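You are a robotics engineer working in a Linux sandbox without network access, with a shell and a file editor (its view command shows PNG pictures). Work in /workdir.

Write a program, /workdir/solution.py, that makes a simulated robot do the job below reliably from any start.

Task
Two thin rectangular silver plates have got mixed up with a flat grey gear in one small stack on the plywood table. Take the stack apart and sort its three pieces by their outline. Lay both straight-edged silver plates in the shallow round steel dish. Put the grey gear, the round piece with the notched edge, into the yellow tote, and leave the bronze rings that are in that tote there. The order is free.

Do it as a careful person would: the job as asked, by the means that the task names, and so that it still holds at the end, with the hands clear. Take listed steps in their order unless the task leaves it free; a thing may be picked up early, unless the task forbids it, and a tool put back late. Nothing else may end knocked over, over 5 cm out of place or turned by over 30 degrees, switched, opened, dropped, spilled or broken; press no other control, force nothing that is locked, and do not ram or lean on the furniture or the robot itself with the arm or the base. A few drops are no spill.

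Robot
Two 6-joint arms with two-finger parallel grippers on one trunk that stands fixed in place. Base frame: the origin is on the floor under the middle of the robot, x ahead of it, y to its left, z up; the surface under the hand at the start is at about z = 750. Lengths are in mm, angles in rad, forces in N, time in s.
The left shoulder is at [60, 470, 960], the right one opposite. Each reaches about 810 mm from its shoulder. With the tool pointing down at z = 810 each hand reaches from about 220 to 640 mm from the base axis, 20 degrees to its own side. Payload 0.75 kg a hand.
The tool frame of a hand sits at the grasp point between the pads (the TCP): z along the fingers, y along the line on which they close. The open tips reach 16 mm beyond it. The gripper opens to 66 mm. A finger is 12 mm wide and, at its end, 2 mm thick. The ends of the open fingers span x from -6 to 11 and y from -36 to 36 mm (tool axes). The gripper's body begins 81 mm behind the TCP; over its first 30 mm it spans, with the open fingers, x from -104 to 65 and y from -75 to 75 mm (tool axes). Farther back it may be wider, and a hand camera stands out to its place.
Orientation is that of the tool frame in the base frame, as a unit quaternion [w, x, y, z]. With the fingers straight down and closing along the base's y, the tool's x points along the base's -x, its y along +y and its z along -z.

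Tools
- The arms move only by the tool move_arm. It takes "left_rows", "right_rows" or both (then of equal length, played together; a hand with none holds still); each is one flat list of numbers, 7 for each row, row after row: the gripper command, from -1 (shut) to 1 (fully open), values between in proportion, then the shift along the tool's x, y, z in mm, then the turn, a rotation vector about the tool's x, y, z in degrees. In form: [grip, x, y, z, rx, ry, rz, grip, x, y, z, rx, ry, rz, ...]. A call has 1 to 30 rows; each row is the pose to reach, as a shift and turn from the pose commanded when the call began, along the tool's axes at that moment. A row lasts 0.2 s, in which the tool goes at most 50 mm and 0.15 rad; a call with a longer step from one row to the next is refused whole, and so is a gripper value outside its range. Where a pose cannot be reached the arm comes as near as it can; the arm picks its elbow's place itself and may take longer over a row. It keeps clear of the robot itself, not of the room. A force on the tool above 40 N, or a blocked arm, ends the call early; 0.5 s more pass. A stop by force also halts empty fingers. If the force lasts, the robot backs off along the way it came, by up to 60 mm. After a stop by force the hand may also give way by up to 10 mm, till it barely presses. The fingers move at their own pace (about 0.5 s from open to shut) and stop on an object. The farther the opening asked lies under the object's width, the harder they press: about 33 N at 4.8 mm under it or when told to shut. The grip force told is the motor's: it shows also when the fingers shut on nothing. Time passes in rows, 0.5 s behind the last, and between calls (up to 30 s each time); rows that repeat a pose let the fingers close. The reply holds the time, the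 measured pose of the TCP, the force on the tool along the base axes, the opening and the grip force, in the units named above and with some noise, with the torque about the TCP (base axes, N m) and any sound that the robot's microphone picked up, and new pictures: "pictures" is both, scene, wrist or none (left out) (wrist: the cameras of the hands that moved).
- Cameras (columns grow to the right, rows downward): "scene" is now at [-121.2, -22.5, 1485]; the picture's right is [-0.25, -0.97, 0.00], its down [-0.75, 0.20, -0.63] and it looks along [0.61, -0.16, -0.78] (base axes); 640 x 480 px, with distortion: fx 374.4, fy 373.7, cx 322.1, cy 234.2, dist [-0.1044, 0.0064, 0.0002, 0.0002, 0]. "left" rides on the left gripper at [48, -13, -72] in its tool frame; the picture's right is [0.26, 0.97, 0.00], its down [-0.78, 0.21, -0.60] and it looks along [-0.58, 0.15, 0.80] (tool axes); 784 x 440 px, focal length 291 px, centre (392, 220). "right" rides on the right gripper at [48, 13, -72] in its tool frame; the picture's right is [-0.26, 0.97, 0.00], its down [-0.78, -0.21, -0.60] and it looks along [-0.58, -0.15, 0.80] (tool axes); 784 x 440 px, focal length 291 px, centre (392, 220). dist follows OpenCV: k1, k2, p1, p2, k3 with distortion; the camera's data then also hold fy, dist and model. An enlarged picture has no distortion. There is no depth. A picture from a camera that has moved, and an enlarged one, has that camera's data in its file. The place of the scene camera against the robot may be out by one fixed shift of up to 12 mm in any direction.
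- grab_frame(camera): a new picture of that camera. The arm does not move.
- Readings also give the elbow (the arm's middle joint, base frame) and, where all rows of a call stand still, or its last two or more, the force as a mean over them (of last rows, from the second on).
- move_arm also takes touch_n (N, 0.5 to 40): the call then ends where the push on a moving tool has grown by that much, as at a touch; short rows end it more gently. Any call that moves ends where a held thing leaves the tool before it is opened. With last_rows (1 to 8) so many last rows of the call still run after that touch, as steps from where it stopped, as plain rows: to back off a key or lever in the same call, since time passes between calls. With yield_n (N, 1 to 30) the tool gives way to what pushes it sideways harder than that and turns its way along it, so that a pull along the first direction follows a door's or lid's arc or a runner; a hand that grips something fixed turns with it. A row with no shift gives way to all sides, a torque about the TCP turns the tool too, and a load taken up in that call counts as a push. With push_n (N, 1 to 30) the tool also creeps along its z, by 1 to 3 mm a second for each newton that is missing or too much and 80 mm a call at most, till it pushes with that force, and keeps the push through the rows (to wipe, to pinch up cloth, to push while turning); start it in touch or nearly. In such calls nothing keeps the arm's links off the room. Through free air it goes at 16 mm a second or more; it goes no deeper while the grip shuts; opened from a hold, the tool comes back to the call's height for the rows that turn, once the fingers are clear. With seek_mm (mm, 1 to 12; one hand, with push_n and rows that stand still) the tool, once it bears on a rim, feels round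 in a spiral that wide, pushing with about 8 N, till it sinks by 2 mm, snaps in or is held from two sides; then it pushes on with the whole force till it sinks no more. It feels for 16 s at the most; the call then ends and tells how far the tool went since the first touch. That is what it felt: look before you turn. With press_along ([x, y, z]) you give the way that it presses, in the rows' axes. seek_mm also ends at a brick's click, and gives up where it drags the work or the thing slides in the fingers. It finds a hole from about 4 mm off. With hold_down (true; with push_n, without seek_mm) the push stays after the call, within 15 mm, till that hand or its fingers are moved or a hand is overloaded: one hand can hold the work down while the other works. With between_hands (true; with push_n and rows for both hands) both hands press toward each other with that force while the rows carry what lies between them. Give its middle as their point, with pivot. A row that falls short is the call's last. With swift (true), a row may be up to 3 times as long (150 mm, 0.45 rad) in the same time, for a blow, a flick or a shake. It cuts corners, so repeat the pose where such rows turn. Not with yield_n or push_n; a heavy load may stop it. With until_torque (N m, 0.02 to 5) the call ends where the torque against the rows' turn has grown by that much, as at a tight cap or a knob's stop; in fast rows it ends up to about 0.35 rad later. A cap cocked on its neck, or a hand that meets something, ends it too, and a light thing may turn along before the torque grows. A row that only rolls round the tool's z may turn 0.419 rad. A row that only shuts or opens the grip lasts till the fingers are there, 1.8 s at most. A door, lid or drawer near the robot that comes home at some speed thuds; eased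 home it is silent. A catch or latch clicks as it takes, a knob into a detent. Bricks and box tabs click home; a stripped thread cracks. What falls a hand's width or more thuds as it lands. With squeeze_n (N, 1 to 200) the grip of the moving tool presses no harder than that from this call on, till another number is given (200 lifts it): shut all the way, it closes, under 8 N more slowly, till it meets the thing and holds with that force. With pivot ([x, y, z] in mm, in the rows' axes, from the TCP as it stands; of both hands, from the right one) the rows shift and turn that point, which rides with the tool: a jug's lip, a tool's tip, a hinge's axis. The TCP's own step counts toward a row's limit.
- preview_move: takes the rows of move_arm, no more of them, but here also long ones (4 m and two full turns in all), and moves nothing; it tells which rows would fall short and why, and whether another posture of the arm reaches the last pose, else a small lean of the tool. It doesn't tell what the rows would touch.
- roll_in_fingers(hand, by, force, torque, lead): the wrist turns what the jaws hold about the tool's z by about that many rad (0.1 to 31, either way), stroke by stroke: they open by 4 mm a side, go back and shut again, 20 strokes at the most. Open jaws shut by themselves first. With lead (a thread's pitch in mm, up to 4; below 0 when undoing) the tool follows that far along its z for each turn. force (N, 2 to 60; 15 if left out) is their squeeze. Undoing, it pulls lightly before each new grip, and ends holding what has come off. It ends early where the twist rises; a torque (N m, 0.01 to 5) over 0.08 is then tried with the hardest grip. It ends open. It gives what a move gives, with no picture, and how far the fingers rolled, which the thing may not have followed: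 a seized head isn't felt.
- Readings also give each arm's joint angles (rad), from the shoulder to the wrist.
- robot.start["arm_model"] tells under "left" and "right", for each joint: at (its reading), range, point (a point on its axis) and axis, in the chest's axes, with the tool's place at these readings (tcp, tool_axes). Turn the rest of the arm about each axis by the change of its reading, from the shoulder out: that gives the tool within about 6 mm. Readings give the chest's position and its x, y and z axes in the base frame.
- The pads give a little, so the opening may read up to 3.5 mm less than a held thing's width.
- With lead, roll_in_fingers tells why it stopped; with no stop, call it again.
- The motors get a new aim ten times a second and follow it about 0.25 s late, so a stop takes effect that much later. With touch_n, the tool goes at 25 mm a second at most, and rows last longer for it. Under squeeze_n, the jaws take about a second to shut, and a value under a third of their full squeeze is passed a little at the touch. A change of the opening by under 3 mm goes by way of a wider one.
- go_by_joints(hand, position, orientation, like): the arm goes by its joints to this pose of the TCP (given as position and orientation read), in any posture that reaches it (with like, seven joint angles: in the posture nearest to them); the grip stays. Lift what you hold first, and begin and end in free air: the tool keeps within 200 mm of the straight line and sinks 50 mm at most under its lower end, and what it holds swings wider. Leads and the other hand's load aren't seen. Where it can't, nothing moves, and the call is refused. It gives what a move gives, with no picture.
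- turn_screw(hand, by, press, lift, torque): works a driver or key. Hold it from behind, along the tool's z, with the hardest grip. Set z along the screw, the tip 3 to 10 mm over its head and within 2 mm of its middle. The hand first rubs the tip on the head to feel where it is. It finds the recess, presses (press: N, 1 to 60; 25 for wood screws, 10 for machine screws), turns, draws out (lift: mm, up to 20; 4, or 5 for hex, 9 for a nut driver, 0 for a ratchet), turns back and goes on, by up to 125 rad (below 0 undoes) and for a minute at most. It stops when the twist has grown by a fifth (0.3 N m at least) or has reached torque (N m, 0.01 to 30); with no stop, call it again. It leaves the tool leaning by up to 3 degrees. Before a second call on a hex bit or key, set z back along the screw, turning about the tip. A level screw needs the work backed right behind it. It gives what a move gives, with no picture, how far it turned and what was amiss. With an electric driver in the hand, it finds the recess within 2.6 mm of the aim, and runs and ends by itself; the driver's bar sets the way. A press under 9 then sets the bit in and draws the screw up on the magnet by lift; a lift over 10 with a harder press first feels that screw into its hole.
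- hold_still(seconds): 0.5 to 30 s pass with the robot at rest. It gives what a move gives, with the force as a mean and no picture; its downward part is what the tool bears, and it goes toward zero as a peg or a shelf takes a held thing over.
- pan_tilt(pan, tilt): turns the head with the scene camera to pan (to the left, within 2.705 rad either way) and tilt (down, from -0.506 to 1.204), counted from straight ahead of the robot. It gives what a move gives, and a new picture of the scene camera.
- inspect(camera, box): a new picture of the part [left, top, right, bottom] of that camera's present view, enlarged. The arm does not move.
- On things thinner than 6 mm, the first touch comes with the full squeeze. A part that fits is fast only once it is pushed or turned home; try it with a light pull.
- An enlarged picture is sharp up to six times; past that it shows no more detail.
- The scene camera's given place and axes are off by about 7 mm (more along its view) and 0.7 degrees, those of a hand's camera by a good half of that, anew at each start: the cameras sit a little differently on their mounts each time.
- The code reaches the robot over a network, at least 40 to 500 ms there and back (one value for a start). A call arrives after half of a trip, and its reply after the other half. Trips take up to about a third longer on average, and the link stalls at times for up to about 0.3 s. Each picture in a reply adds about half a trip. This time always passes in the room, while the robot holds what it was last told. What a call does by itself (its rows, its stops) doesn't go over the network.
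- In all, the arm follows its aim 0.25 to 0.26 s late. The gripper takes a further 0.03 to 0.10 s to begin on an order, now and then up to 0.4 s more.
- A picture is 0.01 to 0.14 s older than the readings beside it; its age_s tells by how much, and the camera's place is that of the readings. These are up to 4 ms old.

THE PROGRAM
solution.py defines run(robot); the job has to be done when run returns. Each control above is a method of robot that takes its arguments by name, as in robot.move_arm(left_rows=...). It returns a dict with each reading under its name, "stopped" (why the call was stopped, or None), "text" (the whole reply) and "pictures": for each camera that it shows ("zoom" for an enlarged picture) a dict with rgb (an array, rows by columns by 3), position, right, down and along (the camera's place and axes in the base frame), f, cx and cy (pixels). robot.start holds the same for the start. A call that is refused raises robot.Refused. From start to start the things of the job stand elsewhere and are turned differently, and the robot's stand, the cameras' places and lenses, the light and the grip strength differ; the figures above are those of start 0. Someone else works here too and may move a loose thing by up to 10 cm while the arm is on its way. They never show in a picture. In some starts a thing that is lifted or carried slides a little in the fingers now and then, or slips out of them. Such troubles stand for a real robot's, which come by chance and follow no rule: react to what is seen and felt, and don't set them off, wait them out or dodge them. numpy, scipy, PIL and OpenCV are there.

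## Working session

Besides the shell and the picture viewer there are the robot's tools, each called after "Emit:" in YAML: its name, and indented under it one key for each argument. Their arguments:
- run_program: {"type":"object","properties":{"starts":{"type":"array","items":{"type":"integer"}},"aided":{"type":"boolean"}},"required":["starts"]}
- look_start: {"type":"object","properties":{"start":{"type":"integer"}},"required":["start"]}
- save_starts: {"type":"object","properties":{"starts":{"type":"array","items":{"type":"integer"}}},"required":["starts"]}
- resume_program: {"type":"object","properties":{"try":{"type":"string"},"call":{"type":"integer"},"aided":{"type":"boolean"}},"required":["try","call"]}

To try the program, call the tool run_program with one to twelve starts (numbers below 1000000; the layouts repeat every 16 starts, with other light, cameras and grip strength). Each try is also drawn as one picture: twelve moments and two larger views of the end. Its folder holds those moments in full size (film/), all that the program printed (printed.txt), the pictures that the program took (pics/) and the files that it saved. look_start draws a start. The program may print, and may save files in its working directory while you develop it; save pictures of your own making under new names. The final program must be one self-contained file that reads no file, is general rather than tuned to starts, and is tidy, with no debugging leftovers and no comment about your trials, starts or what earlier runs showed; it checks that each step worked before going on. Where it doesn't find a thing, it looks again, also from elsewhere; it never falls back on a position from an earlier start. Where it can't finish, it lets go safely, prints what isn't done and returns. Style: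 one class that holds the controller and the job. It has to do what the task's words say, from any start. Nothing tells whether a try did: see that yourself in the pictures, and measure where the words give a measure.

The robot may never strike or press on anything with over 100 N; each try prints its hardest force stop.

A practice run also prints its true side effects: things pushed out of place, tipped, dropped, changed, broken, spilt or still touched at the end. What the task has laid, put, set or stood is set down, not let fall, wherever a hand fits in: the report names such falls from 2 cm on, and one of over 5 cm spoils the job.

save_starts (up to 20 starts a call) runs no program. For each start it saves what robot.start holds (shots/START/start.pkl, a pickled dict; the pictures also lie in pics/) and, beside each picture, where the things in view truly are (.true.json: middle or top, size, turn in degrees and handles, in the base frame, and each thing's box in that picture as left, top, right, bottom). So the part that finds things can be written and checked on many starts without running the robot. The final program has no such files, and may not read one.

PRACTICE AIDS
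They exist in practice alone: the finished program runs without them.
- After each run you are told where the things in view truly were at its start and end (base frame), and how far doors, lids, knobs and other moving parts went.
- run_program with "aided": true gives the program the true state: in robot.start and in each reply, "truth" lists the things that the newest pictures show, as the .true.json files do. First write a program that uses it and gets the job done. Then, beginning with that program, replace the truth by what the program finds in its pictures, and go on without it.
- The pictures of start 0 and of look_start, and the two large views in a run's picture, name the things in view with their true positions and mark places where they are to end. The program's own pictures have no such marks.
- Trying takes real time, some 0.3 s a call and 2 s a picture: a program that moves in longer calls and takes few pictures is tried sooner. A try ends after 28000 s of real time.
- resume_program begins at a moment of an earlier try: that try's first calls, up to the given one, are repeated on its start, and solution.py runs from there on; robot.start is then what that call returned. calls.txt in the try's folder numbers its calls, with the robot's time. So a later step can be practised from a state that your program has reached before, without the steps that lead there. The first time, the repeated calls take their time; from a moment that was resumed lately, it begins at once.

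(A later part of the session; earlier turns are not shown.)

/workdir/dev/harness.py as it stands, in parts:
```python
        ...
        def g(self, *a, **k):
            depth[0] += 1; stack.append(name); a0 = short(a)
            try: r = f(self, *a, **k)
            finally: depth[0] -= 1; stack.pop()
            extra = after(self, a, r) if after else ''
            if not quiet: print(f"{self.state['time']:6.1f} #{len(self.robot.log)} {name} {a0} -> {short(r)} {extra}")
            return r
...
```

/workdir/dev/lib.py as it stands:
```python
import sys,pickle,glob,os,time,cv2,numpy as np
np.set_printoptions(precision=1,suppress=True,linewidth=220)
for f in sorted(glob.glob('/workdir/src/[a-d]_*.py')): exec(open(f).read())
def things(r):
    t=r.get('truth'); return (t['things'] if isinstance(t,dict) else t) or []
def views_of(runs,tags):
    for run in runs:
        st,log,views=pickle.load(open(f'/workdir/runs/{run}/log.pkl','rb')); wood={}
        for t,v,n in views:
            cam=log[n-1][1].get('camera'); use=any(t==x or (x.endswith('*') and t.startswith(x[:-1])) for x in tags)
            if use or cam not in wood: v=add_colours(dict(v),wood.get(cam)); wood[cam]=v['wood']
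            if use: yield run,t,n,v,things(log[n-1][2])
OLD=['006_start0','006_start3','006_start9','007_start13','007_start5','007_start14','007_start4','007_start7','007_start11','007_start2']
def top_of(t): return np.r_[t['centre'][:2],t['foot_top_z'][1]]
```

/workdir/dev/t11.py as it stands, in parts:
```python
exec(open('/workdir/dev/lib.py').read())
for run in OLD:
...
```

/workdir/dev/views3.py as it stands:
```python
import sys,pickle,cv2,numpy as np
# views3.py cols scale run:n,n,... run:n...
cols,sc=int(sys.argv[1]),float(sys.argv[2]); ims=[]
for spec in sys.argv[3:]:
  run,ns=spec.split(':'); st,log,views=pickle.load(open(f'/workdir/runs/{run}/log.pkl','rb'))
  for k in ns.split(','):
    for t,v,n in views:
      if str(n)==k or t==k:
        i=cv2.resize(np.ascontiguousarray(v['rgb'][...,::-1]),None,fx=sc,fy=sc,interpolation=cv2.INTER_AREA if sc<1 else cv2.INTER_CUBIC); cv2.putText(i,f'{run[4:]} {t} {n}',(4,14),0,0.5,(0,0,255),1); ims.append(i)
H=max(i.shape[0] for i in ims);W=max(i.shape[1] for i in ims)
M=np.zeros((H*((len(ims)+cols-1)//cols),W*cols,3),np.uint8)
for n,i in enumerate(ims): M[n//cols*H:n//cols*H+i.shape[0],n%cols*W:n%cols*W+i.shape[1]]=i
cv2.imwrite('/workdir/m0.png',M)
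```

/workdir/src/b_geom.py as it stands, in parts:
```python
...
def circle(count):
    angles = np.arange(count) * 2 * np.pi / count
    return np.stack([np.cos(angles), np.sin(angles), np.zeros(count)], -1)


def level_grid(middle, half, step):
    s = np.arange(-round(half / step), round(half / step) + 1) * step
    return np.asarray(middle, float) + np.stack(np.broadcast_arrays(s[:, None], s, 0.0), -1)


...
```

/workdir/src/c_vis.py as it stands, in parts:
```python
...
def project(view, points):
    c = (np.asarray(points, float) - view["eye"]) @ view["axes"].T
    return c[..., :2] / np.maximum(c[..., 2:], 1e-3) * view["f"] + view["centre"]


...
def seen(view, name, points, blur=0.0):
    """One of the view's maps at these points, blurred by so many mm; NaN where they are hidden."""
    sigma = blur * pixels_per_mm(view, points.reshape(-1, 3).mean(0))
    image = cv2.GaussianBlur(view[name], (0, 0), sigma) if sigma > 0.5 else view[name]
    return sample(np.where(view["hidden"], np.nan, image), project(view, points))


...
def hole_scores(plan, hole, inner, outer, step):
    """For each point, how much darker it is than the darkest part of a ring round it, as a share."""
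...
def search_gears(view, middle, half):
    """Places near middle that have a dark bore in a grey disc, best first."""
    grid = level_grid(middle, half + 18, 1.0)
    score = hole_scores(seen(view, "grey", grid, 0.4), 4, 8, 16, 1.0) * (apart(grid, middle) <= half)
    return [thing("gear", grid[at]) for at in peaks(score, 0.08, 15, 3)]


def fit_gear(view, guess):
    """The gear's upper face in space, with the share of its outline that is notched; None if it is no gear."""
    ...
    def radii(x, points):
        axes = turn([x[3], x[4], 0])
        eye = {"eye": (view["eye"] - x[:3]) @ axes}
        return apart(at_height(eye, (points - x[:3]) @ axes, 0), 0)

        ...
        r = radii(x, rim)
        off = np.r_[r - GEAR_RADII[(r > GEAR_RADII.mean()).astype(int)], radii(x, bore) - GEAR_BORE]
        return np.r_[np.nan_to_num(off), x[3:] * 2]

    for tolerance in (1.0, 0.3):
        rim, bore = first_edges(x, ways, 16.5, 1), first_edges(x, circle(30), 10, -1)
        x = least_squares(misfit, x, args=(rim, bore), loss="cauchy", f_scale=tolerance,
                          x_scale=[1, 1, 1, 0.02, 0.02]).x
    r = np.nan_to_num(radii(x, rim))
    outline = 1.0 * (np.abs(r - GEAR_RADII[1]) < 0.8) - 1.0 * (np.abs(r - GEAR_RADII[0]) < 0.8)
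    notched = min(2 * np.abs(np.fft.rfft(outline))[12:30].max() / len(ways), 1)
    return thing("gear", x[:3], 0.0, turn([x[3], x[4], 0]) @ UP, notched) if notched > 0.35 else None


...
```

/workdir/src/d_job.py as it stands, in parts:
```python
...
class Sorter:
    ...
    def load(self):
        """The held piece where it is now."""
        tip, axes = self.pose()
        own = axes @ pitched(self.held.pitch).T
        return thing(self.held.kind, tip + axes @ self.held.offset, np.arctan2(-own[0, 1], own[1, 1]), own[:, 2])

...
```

View /workdir/m0.png

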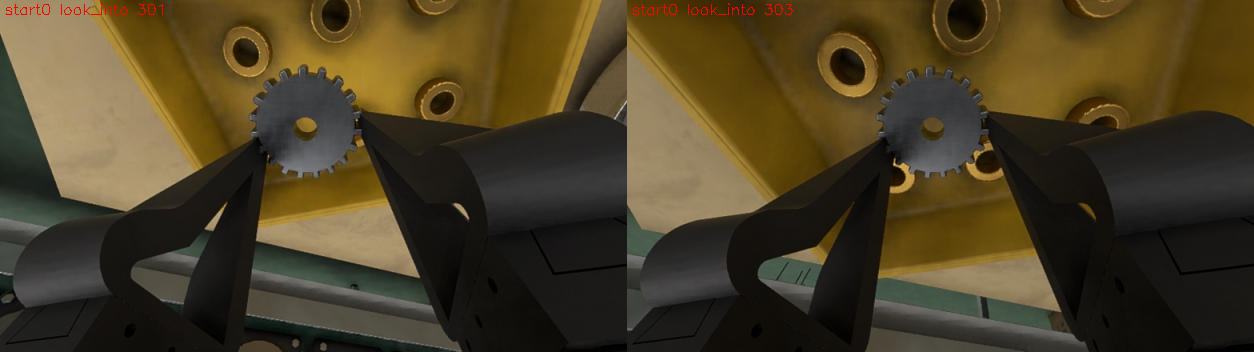

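```bash
cd /workdir; python3 - <<'E'
import pickle
st,log,views=pickle.load(open('/workdir/runs/011_start5/log.pkl','rb'))
for n in (96,97,98,99,118,119,122,123,142,143):
    name,kw,r=log[n-1]; T=r['truth']; T=T['things'] if isinstance(T,dict) else T
    print(n,name,r.get('left_position'),r.get('left_contact_force'),r.get('left_wrist_torque'),r.get('left_opening'),r.get('left_grasp_force'),(r['stopped'] or '')[:40],[l for l in r['text'].split('\n') if 'sound' in l or 'heard' in l], [(t['centre'],t['tilt']) for t in T if t['name']=='lot plate'][-1:])
E
sed -n '67,81p' runs/011_start10/printed.txt | cut -c1-330; sed -n '96,102p' runs/011_start15/printed.txt | cut -c1-250; grep -n "survey\|search" runs/011_start10/printed.txt | sed -n '4,7p' | cut -c1-400
```

```text
96 move_arm [273.8, 59.2, 764.9] [-0.4, 0.6, 12.8] [0.35, 0.3, -0.01] 51.4 0.1  [] [([290.0, 50.0, 752.0], 0)]
97 move_arm [273.9, 59.1, 764.9] [-4.4, 6.4, 18.0] [0.58, 0.3, 0.0] 51.5 0.1  [] [([290.0, 50.0, 752.0], 0)]
98 move_arm [273.9, 59.4, 764.9] [-1.5, 4.8, -1.2] [-0.35, -0.19, 0.01] 41.1 0.1 stopped in row 1 (left hand): the force  [] [([290.0, 50.0, 752.0], 0)]
99 move_arm [273.1, 59.6, 840.0] [0.9, 1.4, 4.3] [0.38, 0.15, 0.02] 0.0 15.9 stopped in row 10 (left hand): the held  [] [([284.0, 56.0, 752.0], 0)]
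118 move_arm [265.9, 64.7, 765.4] [-11.2, 16.1, 15.1] [-0.15, 0.21, -0.16] 50.5 0.1  [] [([284.0, 56.0, 752.0], 0)]
119 move_arm [267.9, 62.4, 765.4] [-7.0, 12.4, 15.0] [0.58, 0.28, 0.11] 34.9 25.8  [] [([286.0, 53.0, 753.0], 0)]
122 move_arm [268.2, 64.3, 825.0] [-1.4, 1.5, -9.3] [-0.34, -0.21, -0.05] 0.0 20.2  [] [([273.0, 54.0, 752.0], 0)]
123 move_arm [268.4, 64.3, 825.5] [-1.4, 5.6, -1.2] [-0.3, -0.18, -0.06] 0.0 20.1 stopped in row 1 (left hand): the held t [] [([273.0, 54.0, 752.0], 0)]
142 move_arm [255.7, 65.1, 764.7] [-3.9, 6.5, 17.6] [0.09, 0.32, -0.18] 50.6 0.2  [] [([273.0, 54.0, 752.0], 0)]
143 move_arm [255.6, 63.6, 764.6] [-2.1, 5.3, 0.2] [-0.38, -0.14, 0.0] 35.0 26.0 stopped in row 1 (left hand): the force  [] [([273.0, 54.0, 753.0], 0)]
 106.9 #58 regain [] -> None 
 109.2 #59 move [[ 462.5 -214.4  850. ], A, 10.0] -> None err [0.5 0.  2.8] F [-0.3, -0.2, -7.3] o 0.3
 113.4 #60 move [[ 250.  -423.  1034.9], A, 35] -> None err [-3.1 -2.6  4.9] F [8.5, -0.3, 3.4] o 66.1
 114.7 #62 overview [] -> [view, [<dish [367.8  80.3 792. ] y-7 t0 s0.88>, <tote [ 501.2 -254.3  800. ] y55 t0 s1.11>]] 
 114.7 #67 survey [] -> None [<dish [367.8  80.3 792. ] y-7 t0 s0.88>, <tote [ 501.2 -254.3  800. ] y55 t0 s1.11>, <plate [380.6  64.9 771.5] y41 t0 s0.94>, <plate [347.9 -51.6 764. ] y0 t0 s1.00>, <other [ 418.5 -136.5  795. ] y0 t0 s1.00>, <other [630.  184.5 795. ] y0 t0 s1.00>] rings 6 {'plate': 1, 'gear': 0}
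 114.7 #67 plan_grasp [left, <plate [347.9 -51.6 764. ] y0 t0 s1.00>] -> <plan c2.2 [322.9 -51.7 756.8] y0 t15 opening=52.00 back=25.00 pitch=0.26> 
 114.7 #67 plan_grasp [right, <plate [347.9 -51.6 764. ] y0 t0 s1.00>] -> <plan c1.1 [322.9 -51.7 756.4] y0 t10 opening=52.00 back=25.00 pitch=0.17> 
 114.7 #67 plan_grasp [right, <plate [332.5 -46.9 764. ] y0 t0 s1.00>] -> <plan c1.1 [307.5 -47.  756.4] y0 t10 opening=52.00 back=25.00 pitch=0.17> 
 124.9 #68 move [[292.7 -47.1 840. ], A, 30] -> None err [0.6 3.  3. ] F [-5.2, -14.7, 0.1] o 66.1
 124.9 #69 sight_piece [<plate [332.5 -46.9 764. ] y0 t0 s1.00>, 45] -> <plate [339.7 -49.5 755.2] y-1 t0 s1.00> droop [0. 1. 0.] all [<plate [372.5  66.9 771.5] y41 t0 s0.94>, <plate [339.7 -49.5 755.2] y-1 t0 s1.00>]
 124.9 #70 track_neighbours [<plate [339.7 -49.5 755.2] y-1 t0 s1.00>] -> None 
 124.9 #70 plan_grasp [right, <plate [339.7 -49.5 755.2] y-1 t0 s1.00>] -> <plan c3.1 [314.7 -48.9 747.6] y-1 t10 opening=52.00 back=25.00 pitch=0.17> 
 128.9 #71 move [[307.3 -48.8 790. ], A, 8] -> None err [-1.2 -1.  -0.2] F [-1.0, 1.3, 6.4] o 51.9
Trying again: the plate is not where it was
 132.7 #73 move [[306.  -49.8 850. ], A, 10.0] -> None err [ 0.2 -1.2 -3.9] F [-0.1, 0.1, -9.2] o 51.9
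 139.6 #82 move [[307.4  52.3 840. ], A, 30] -> None err [-1.9  1.7 -2.2] F [-9.9, 17.3, -0.6] o 66.0
 139.6 #83 sight_piece [<plate [332.4  52.2 764. ] y-0 t0 s1.00>, 45] -> <plate [345.2  53.4 751.5] y-2 t0 s1.00> droop [-3. -1. -0.] all [<plate [478.3 241.9 771.5] y166 t0 s1.00>, <gear [ 632.  -150.9  762. ] y0 t0 s0.57>, <plate [345.2  53.4 751.5
 139.6 #83 track_neighbours [<plate [345.2  53.4 751.5] y-2 t0 s1.00>] -> None 
 139.6 #83 plan_grasp [left, <plate [345.2  53.4 751.5] y-2 t0 s1.00>] -> <plan c0.6 [320.2  54.1 743. ] y-2 t0 opening=52.00 back=25.00 pitch=0.00> 
 142.6 #84 move [[320.2  54.1 786. ], A, 8] -> None err [ 0.9 -0.9  0.7] F [-9.5, 15.1, 3.6] o 51.8
Trying again: the plate is not where it was
 146.0 #86 move [[321.1  53.2 850. ], A, 10.0] -> None err [-0.2  2.1 -5.9] F [-2.5, 2.1, -9.6] o 51.8
84: 138.0 #81 survey [] -> None [<dish [367.8  80.3 792. ] y-12 t0 s0.88>, <tote [ 501.2 -254.3  800. ] y55 t0 s1.11>, <plate [380.6  64.9 771.5] y41 t0 s0.94>, <plate [284.5 -31.  764. ] y-1 t0 s1.00>, <other [ 418.5 -136.5  795. ] y0 t0 s1.00>, <other [630.  184.5 795. ] y0 t0 s1.00>] rings 6 {'plate': 1, 'gear': 0}
122: 198.8 #116 survey [] -> None [<dish [367.6  80.3 792. ] y-3 t0 s0.88>, <tote [ 501.2 -254.2  800. ] y55 t0 s1.11>, <plate [348.5  98.1 771.5] y47 t0 s1.00>, <plate [383.3  63.8 771.5] y44 t0 s0.91>, <other [ 418.5 -136.5  795. ] y0 t0 s1.00>, <other [630.  184.5 795. ] y0 t0 s1.00>] rings 6 {'plate': 2, 'gear': 0}
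143: 290.5 #152 search [] -> None 
155: 303.0 #163 survey [] -> None [<dish [367.6  80.3 792. ] y-5 t0 s0.88>, <tote [ 501.2 -254.3  800. ] y55 t0 s1.11>, <plate [348.5  98.1 771.5] y47 t0 s1.00>, <plate [383.3  63.8 771.5] y44 t0 s0.91>, <other [ 420.  -136.5  795. ] y0 t0 s1.00>, <other [630.  184.5 795. ] y0 t0 s1.00>] rings 6 {'plate': 2, 'gear': 0}
```

```bash
cd /workdir; grep "measure_load" runs/011_start0/printed.txt | awk '{$2="";$3="";$4="";$5=""; print}' | tr '\n' ';' | cut -c1-1500; echo; sed -n '17,28p' runs/011_start13/printed.txt | cut -c1-170; python3 - <<'E'
import pickle
for run,ns in (('011_start10',range(52,59)),('011_start13',range(17,25)),('011_start15',(81,83,85,91))):
  st,log,views=pickle.load(open(f'/workdir/runs/{run}/log.pkl','rb'))
  for n in ns:
    name,kw,r=log[n-1]; T=r['truth']; T=T['things'] if isinstance(T,dict) else T; h='right' if '10' in run else 'left'
    print(n,name,r.get('time'),r.get(h+'_position'),r.get(h+'_opening'),(r['stopped'] or '')[:60],[l for l in r['text'].split('\n') if 'sound' in l or 'thud' in l], [(t['name'][:4],t['centre'],t['tilt']) for t in T if t['name'] in('lot plate','spur gear')][:3])
E
python3 dev/views3.py 3 0.6 011_start10:62,64,65,66,67,72,982
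```

```text
31.7     True [-25.2 -0.7 -5.3] 5;38.5     True [-25.3 0.3 -5. ] 5;42.0     True [-25. 0.2 -5.3] 5;88.7     True [ 1.1 -0. -8.8] 0;97.7     True [ 1.4 0.9 -9. ] 1;110.2     True [ 1.7 0.7 -9.3] -0;116.1     True [ 1.5 0.8 -8.6] 1;123.2     True [ 1.8 0.7 -9.1] 0;135.8     True [ 1.2 0.8 -9.1] 0;141.8     True [ 1.8 0.7 -8.8] 1;149.1     True [ 1.5 0.8 -9. ] 0;161.8     True [ 2. 0.7 -9.3] -0;167.9     True [ 1.2 0.7 -8.6] 1;175.3     True [ 1.8 0.4 -8.8] 0;188.2     True [ 1.2 0.7 -8.6] -0;193.9     True [ 1.5 0.7 -8.8] 0;200.7     True [ 1.4 0.9 -8.8] 0;212.8     True [ 1.4 0.6 -8.9] -0;218.6     True [ 1.4 0.7 -8.7] 0;225.3     True [ 1.4 0.5 -8.8] -0;237.4     True [ 2. 0.5 -9.4] -0;243.0     True [ 1.7 0.6 -8.9] 0;249.8     True [ 1.6 0.3 -8.7] 0;260.9     True [ 1.7 0.7 -9.4] -0;266.2     True [ 1.7 0.6 -9.3] 1;272.2     True [ 1.7 0.9 -8.5] 0;283.4     True [ 1.5 0.6 -8.4] -0;288.8     True [ 1.5 0.8 -8.8] 0;294.8     True [ 1.7 0.6 -8.3] 0;305.9     True [ 1.5 0.7 -9.3] -0;311.4     True [ 1.6 0.6 -8.3] 0;317.3     True [ 1.5 0.7 -8.3] -0;328.6     True [ 1.1 0.7 -8.6] 0;333.9     True [ 1.4 0.6 -8.7] 0;340.4     True [ 5.1 0.4 -9.5] 0;351.8     True [ 4.7 0.2 -8.5] -0;357.2     True [ 5.2 0.6 -9.3] 1;363.1     True [ 4.9 0.4 -9.2] 0;374.0     True [ 4.5 0.3 -8.9] -1;379.3     True [ 4.8 0.5 -9.1] 1;385.2     True [ 5.7 0.8 -9. ] -1;396.2     True [ 5.8 0.8 -8.1] -4;401.4     True [ 5.9 0.8 -8.5] -3;407.7     True [ 6. 0.8 -8.1] -4;418.4     True [ 5.5 0.7 -9.2] -4;423

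  23.9 #15 plan_grasp [left, <plate [288.1 -49.6 771. ] y-1 t0 s0.99>] -> <plan c0.8 [263.1 -49.3 763. ] y-1 t5 opening=52.00 back=25.00 pitch=0.09> 
  26.7 #16 move [[261.4 -49.3 782.9], A, 8] -> None err [-1.4  0.5  2. ] F [-1.4, 7.4, 5.2] o 52.1
  26.7 #17 sight_piece [<plate [288.1 -49.6 771. ] y-1 t0 s0.99>, 20] -> <plate [288.6 -49.7 770.9] y-0 t0 s0.97> droop [ 2.3  0.9 -0. ] all [<plate [288.6 -49.7 770.9] y
  26.7 #17 plan_grasp [left, <plate [288.6 -49.7 770.9] y-0 t0 s0.97>] -> <plan c0.8 [263.6 -49.5 762.8] y-0 t5 opening=52.00 back=25.00 pitch=0.09> 
  29.5 #18 move [[263.6 -49.5 762.8], A, 5] -> None err [ 0.5 -1.4  1.9] F [-7.1, 16.6, 4.3] o 52.1
  29.5 #18 feel_down [766.3] -> False tip [264.  -50.9 764.8] F [-7.1, 16.6, 4.3]
  31.6 #19 jaws [0, 6] -> None o 35.3
  34.6 #20 move [[265.2 -52.7 794.9], A, 5] -> None err [ 0.7 -0.6 -3.8] F [-0.6, 1.2, -8.4] o 35.3
  34.6 #21 measure_load [] -> True [-25.2   0.7  -4.4] 5
  34.6 #21 plan_placing [<dish [362.6 109.1 792. ] y-3 t0 s0.84>] -> <plan c4.8 [344.5 135.8 763.9] y-15 t5 room=5.90> 
Trying again: the plate slipped out of the fingers
  40.4 #24 regain [] -> None 
52 move_arm 91.5 [345.7, -46.0, 777.9] 47.3  [] [('lot ', [369.0, 68.0, 766.0], 0), ('spur', [341.0, -48.0, 761.0], 0), ('lot ', [340.0, -49.0, 752.0], 0)]
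53 move_arm 94.6 [345.3, -46.2, 802.6] 47.3  [] [('lot ', [369.0, 68.0, 766.0], 0), ('spur', [340.0, -47.0, 785.0], 0), ('lot ', [340.0, -49.0, 752.0], 0)]
54 inspect None None None  [] [('lot ', [369.0, 68.0, 766.0], 0), ('spur', [340.0, -47.0, 785.0], 0), ('lot ', [340.0, -49.0, 752.0], 0)]
55 move_arm 99.2 [344.8, -47.0, 835.5] 47.3  [] [('lot ', [369.0, 68.0, 766.0], 0), ('spur', [340.0, -48.0, 818.0], 0), ('lot ', [340.0, -49.0, 752.0], 0)]
56 move_arm 103.1 [472.7, -211.6, 838.6] 0.3 stopped in row 16 (right hand): the held thing left the tool [] [('lot ', [369.0, 68.0, 766.0], 0), ('spur', [403.0, -134.0, 756.0], 0), ('lot ', [340.0, -49.0, 752.0], 0)]
57 move_arm 105.9 [467.3, -211.4, 844.1] 0.3  [] [('lot ', [369.0, 68.0, 766.0], 0), ('spur', [403.0, -134.0, 756.0], 0), ('lot ', [340.0, -49.0, 752.0], 0)]
58 go_by_joints 106.9 [463.9, -213.4, 844.6] 0.3  [] [('lot ', [369.0, 68.0, 766.0], 0), ('spur', [403.0, -134.0, 756.0], 0), ('lot ', [340.0, -49.0, 752.0], 0)]
17 inspect None None None  [] [('lot ', [290.0, -50.0, 769.0], 0), ('spur', [290.0, -50.0, 761.0], 0), ('lot ', [290.0, -50.0, 752.0], 0)]
18 move_arm 29.5 [264.5, -50.4, 780.8] 52.1  [] [('lot ', [290.0, -50.0, 769.0], 0), ('spur', [290.0, -50.0, 761.0], 0), ('lot ', [290.0, -50.0, 752.0], 0)]
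19 move_arm 31.6 [265.6, -52.1, 780.9] 35.3  [] [('lot ', [291.0, -52.0, 770.0], 0), ('spur', [291.0, -50.0, 761.0], 0), ('lot ', [290.0, -50.0, 752.0], 0)]
20 move_arm 34.6 [266.4, -52.8, 807.1] 35.3  [] [('lot ', [292.0, -53.0, 795.0], 0), ('spur', [291.0, -51.0, 761.0], 0), ('lot ', [290.0, -50.0, 752.0], 0)]
21 inspect None None None  [] [('lot ', [292.0, -53.0, 796.0], 0), ('spur', [291.0, -51.0, 761.0], 0), ('lot ', [290.0, -50.0, 752.0], 0)]
22 move_arm 36.9 [266.5, -53.6, 820.1] 0.1 stopped in row 5 (left hand): the held thing left the tool;  [] [('lot ', [289.0, -56.0, 769.0], 0), ('spur', [291.0, -51.0, 761.0], 0), ('lot ', [290.0, -50.0, 752.0], 0)]
23 move_arm 39.5 [264.8, -48.4, 833.4] 0.1  [] [('lot ', [289.0, -56.0, 769.0], 0), ('spur', [291.0, -51.0, 761.0], 0), ('lot ', [290.0, -50.0, 752.0], 0)]
24 go_by_joints 40.4 [264.0, -46.4, 834.1] 0.1  [] [('lot ', [289.0, -56.0, 769.0], 0), ('spur', [291.0, -51.0, 761.0], 0), ('lot ', [290.0, -50.0, 752.0], 0)]
81 inspect None None None  [] [('lot ', [469.0, 237.0, 766.0], 0), ('spur', [612.0, -151.0, 760.0], 0), ('lot ', [340.0, 50.0, 752.0], 0)]
83 inspect None None None  [] [('lot ', [469.0, 237.0, 766.0], 0), ('spur', [612.0, -151.0, 760.0], 0), ('lot ', [340.0, 50.0, 752.0], 0)]
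85 inspect None None None  [] [('lot ', [469.0, 237.0, 766.0], 0), ('spur', [612.0, -151.0, 760.0], 0), ('lot ', [334.0, -19.0, 752.0], 0)]
91 inspect None None None  [] [('lot ', [469.0, 237.0, 766.0], 0), ('spur', [612.0, -151.0, 760.0], 0), ('lot ', [334.0, -19.0, 752.0], 0)]
```

View /workdir/m0.png

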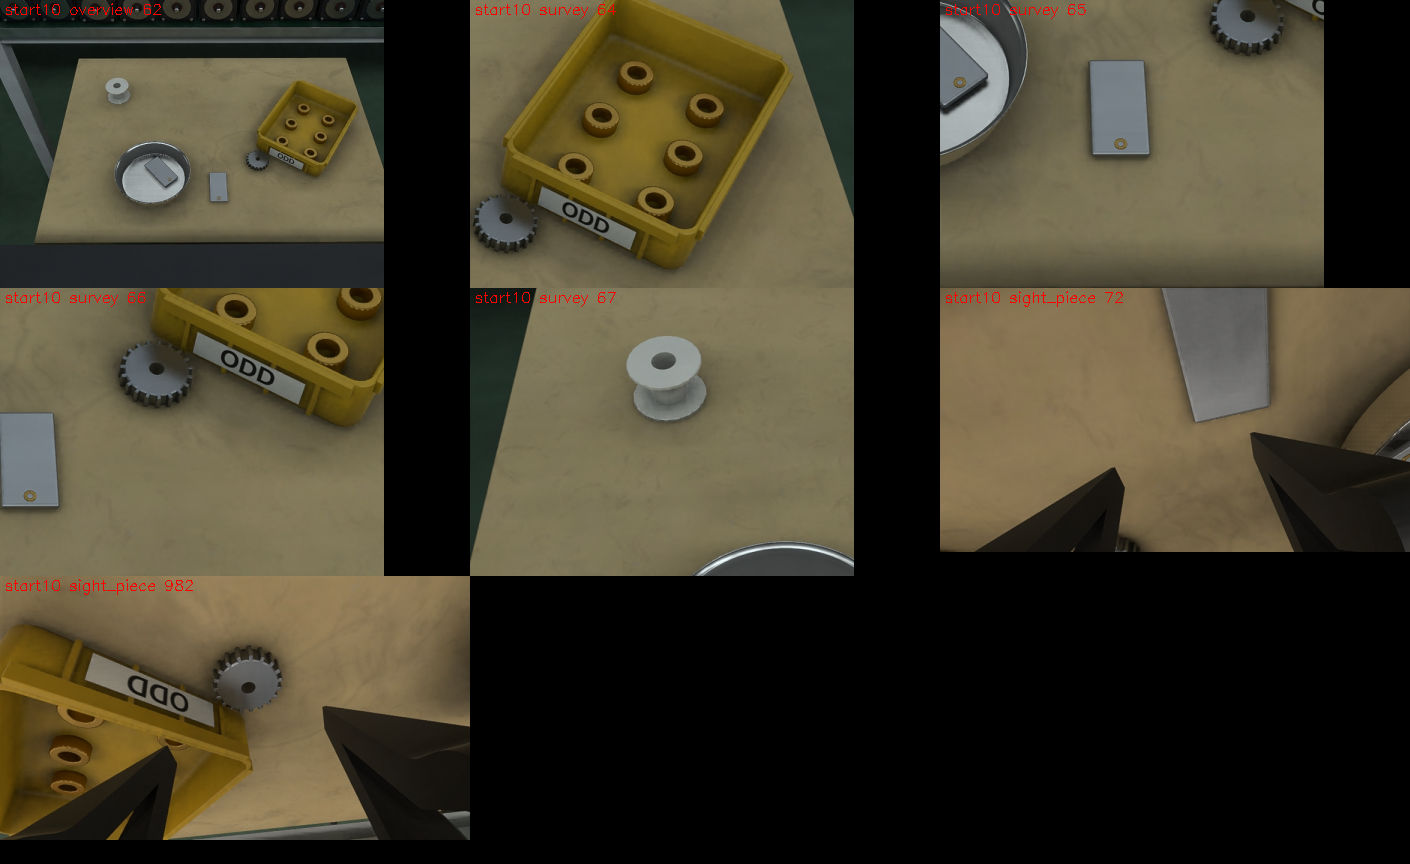

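```bash
cd /workdir; ls -la --time-style=full-iso runs/011_start*/log.pkl | awk '{print $7,$9}'; cat >> dev/lib.py <<'E'
def view_at(run,n):
    for r,t,k,v,T in views_of([run],['*']):
        if k==n: return v,T
E
cat > dev/t12.py <<'E'
exec(open('/workdir/dev/lib.py').read())
v,T=view_at('011_start10',66)
G=search_gears(v,np.array([418.5,-136.5,764]),30); print([g.top for g in G])
src=open('/workdir/src/c_vis.py').read().replace('if notched > 0.35 else None','').replace('    r = np.nan_to_num(radii(x, rim))\n','    r = np.nan_to_num(radii(x, rim)); global RIM; RIM=(rim,bore)\n'); exec(src)
f=fit_gear(v,G[0]); print(f)
im=np.ascontiguousarray(v['rgb'][...,::-1]); g=cv2.cvtColor(np.clip((np.log(np.maximum(v['grey'],0)+0.1)+2.3)*140,0,255).astype(np.uint8),cv2.COLOR_GRAY2BGR)
out=[]
for i in (im,g):
    i=cv2.resize(i[60:230,180:350],None,fx=4,fy=4)
    for p in np.vstack(RIM):
        if np.isfinite(p).all(): cv2.circle(i,tuple(((project(v,p)-[180,60])*4+1.5).astype(int)),2,(0,0,255),-1)
    out.append(i)
cv2.imwrite('/workdir/m0.png',np.hstack(out))
E
python3 dev/t12.py
```

```text
09:17:16.940332028 runs/011_start0/log.pkl
09:37:52.724384152 runs/011_start10/log.pkl
09:04:59.248300914 runs/011_start13/log.pkl
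09:04:33.992299848 runs/011_start15/log.pkl
09:06:49.352305558 runs/011_start5/log.pkl
09:04:16.504299111 runs/011_start9/log.pkl
[]Traceback (most recent call last):
  File "/workdir/dev/t12.py", line 5, in <module>
    f=fit_gear(v,G[0]); print(f)
                 ~^^^
IndexError: list index out of range
```

View /workdir/m0.png

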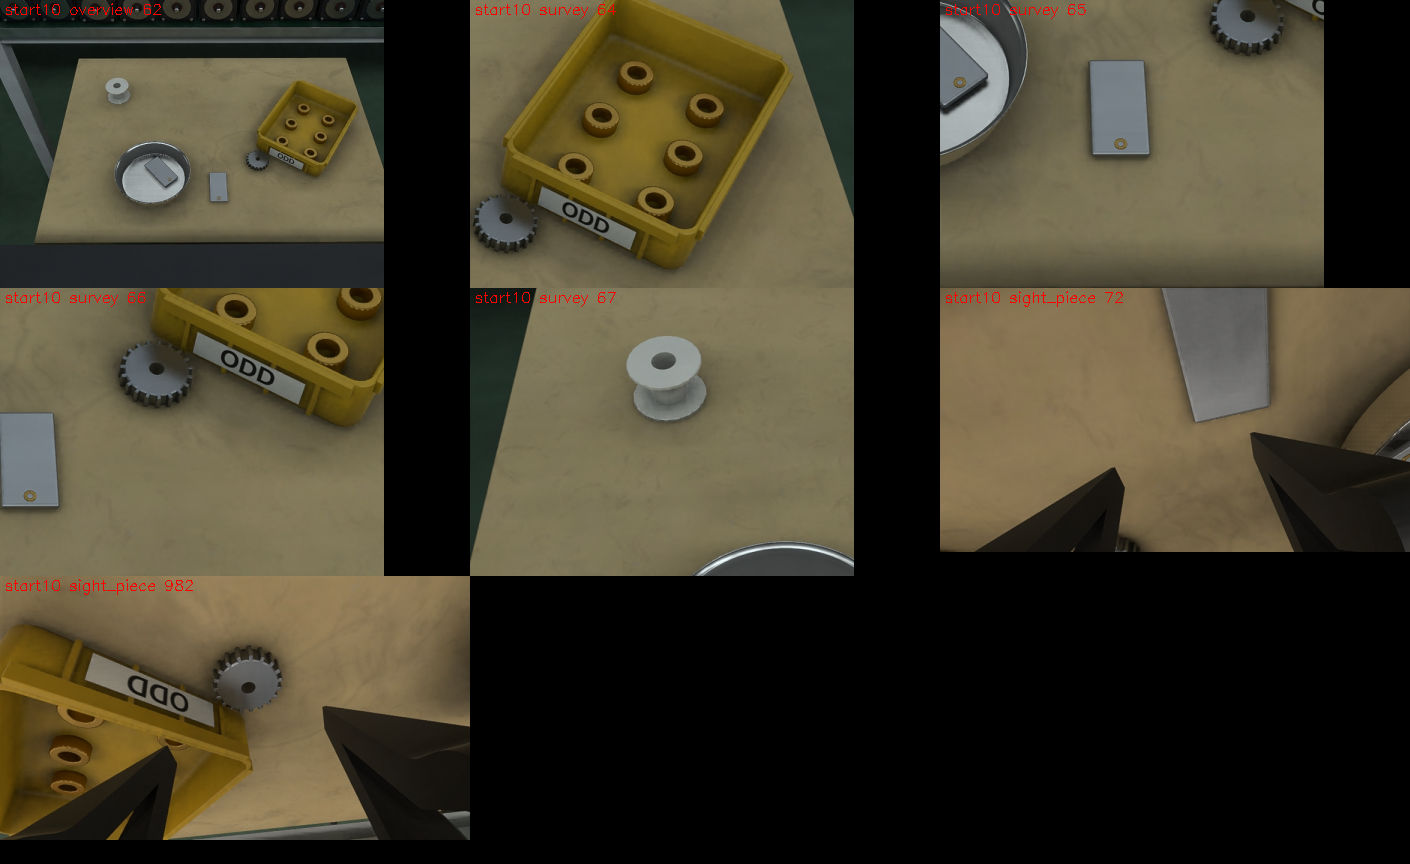

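```bash
cd /workdir; cat > dev/t12.py <<'E'
exec(open('/workdir/dev/lib.py').read())
v,T=view_at('011_start10',66)
im=np.ascontiguousarray(v['rgb'][...,::-1]); g=cv2.cvtColor(np.clip((np.log(np.maximum(v['grey'],0)+0.1)+2.3)*140,0,255).astype(np.uint8),cv2.COLOR_GRAY2BGR); g[v['hidden'],2]=200
grid=level_grid([418.5,-136.5,764],48,1.0); s=hole_scores(seen(v,'grey',grid,0.4),4,8,16,1.0); print(s[30:66,30:66].max(), v['wood'])
cv2.imwrite('/workdir/m0.png',np.hstack([im,g]))
E
python3 dev/t12.py
```

```text
0.0 0.7191447615623474
```

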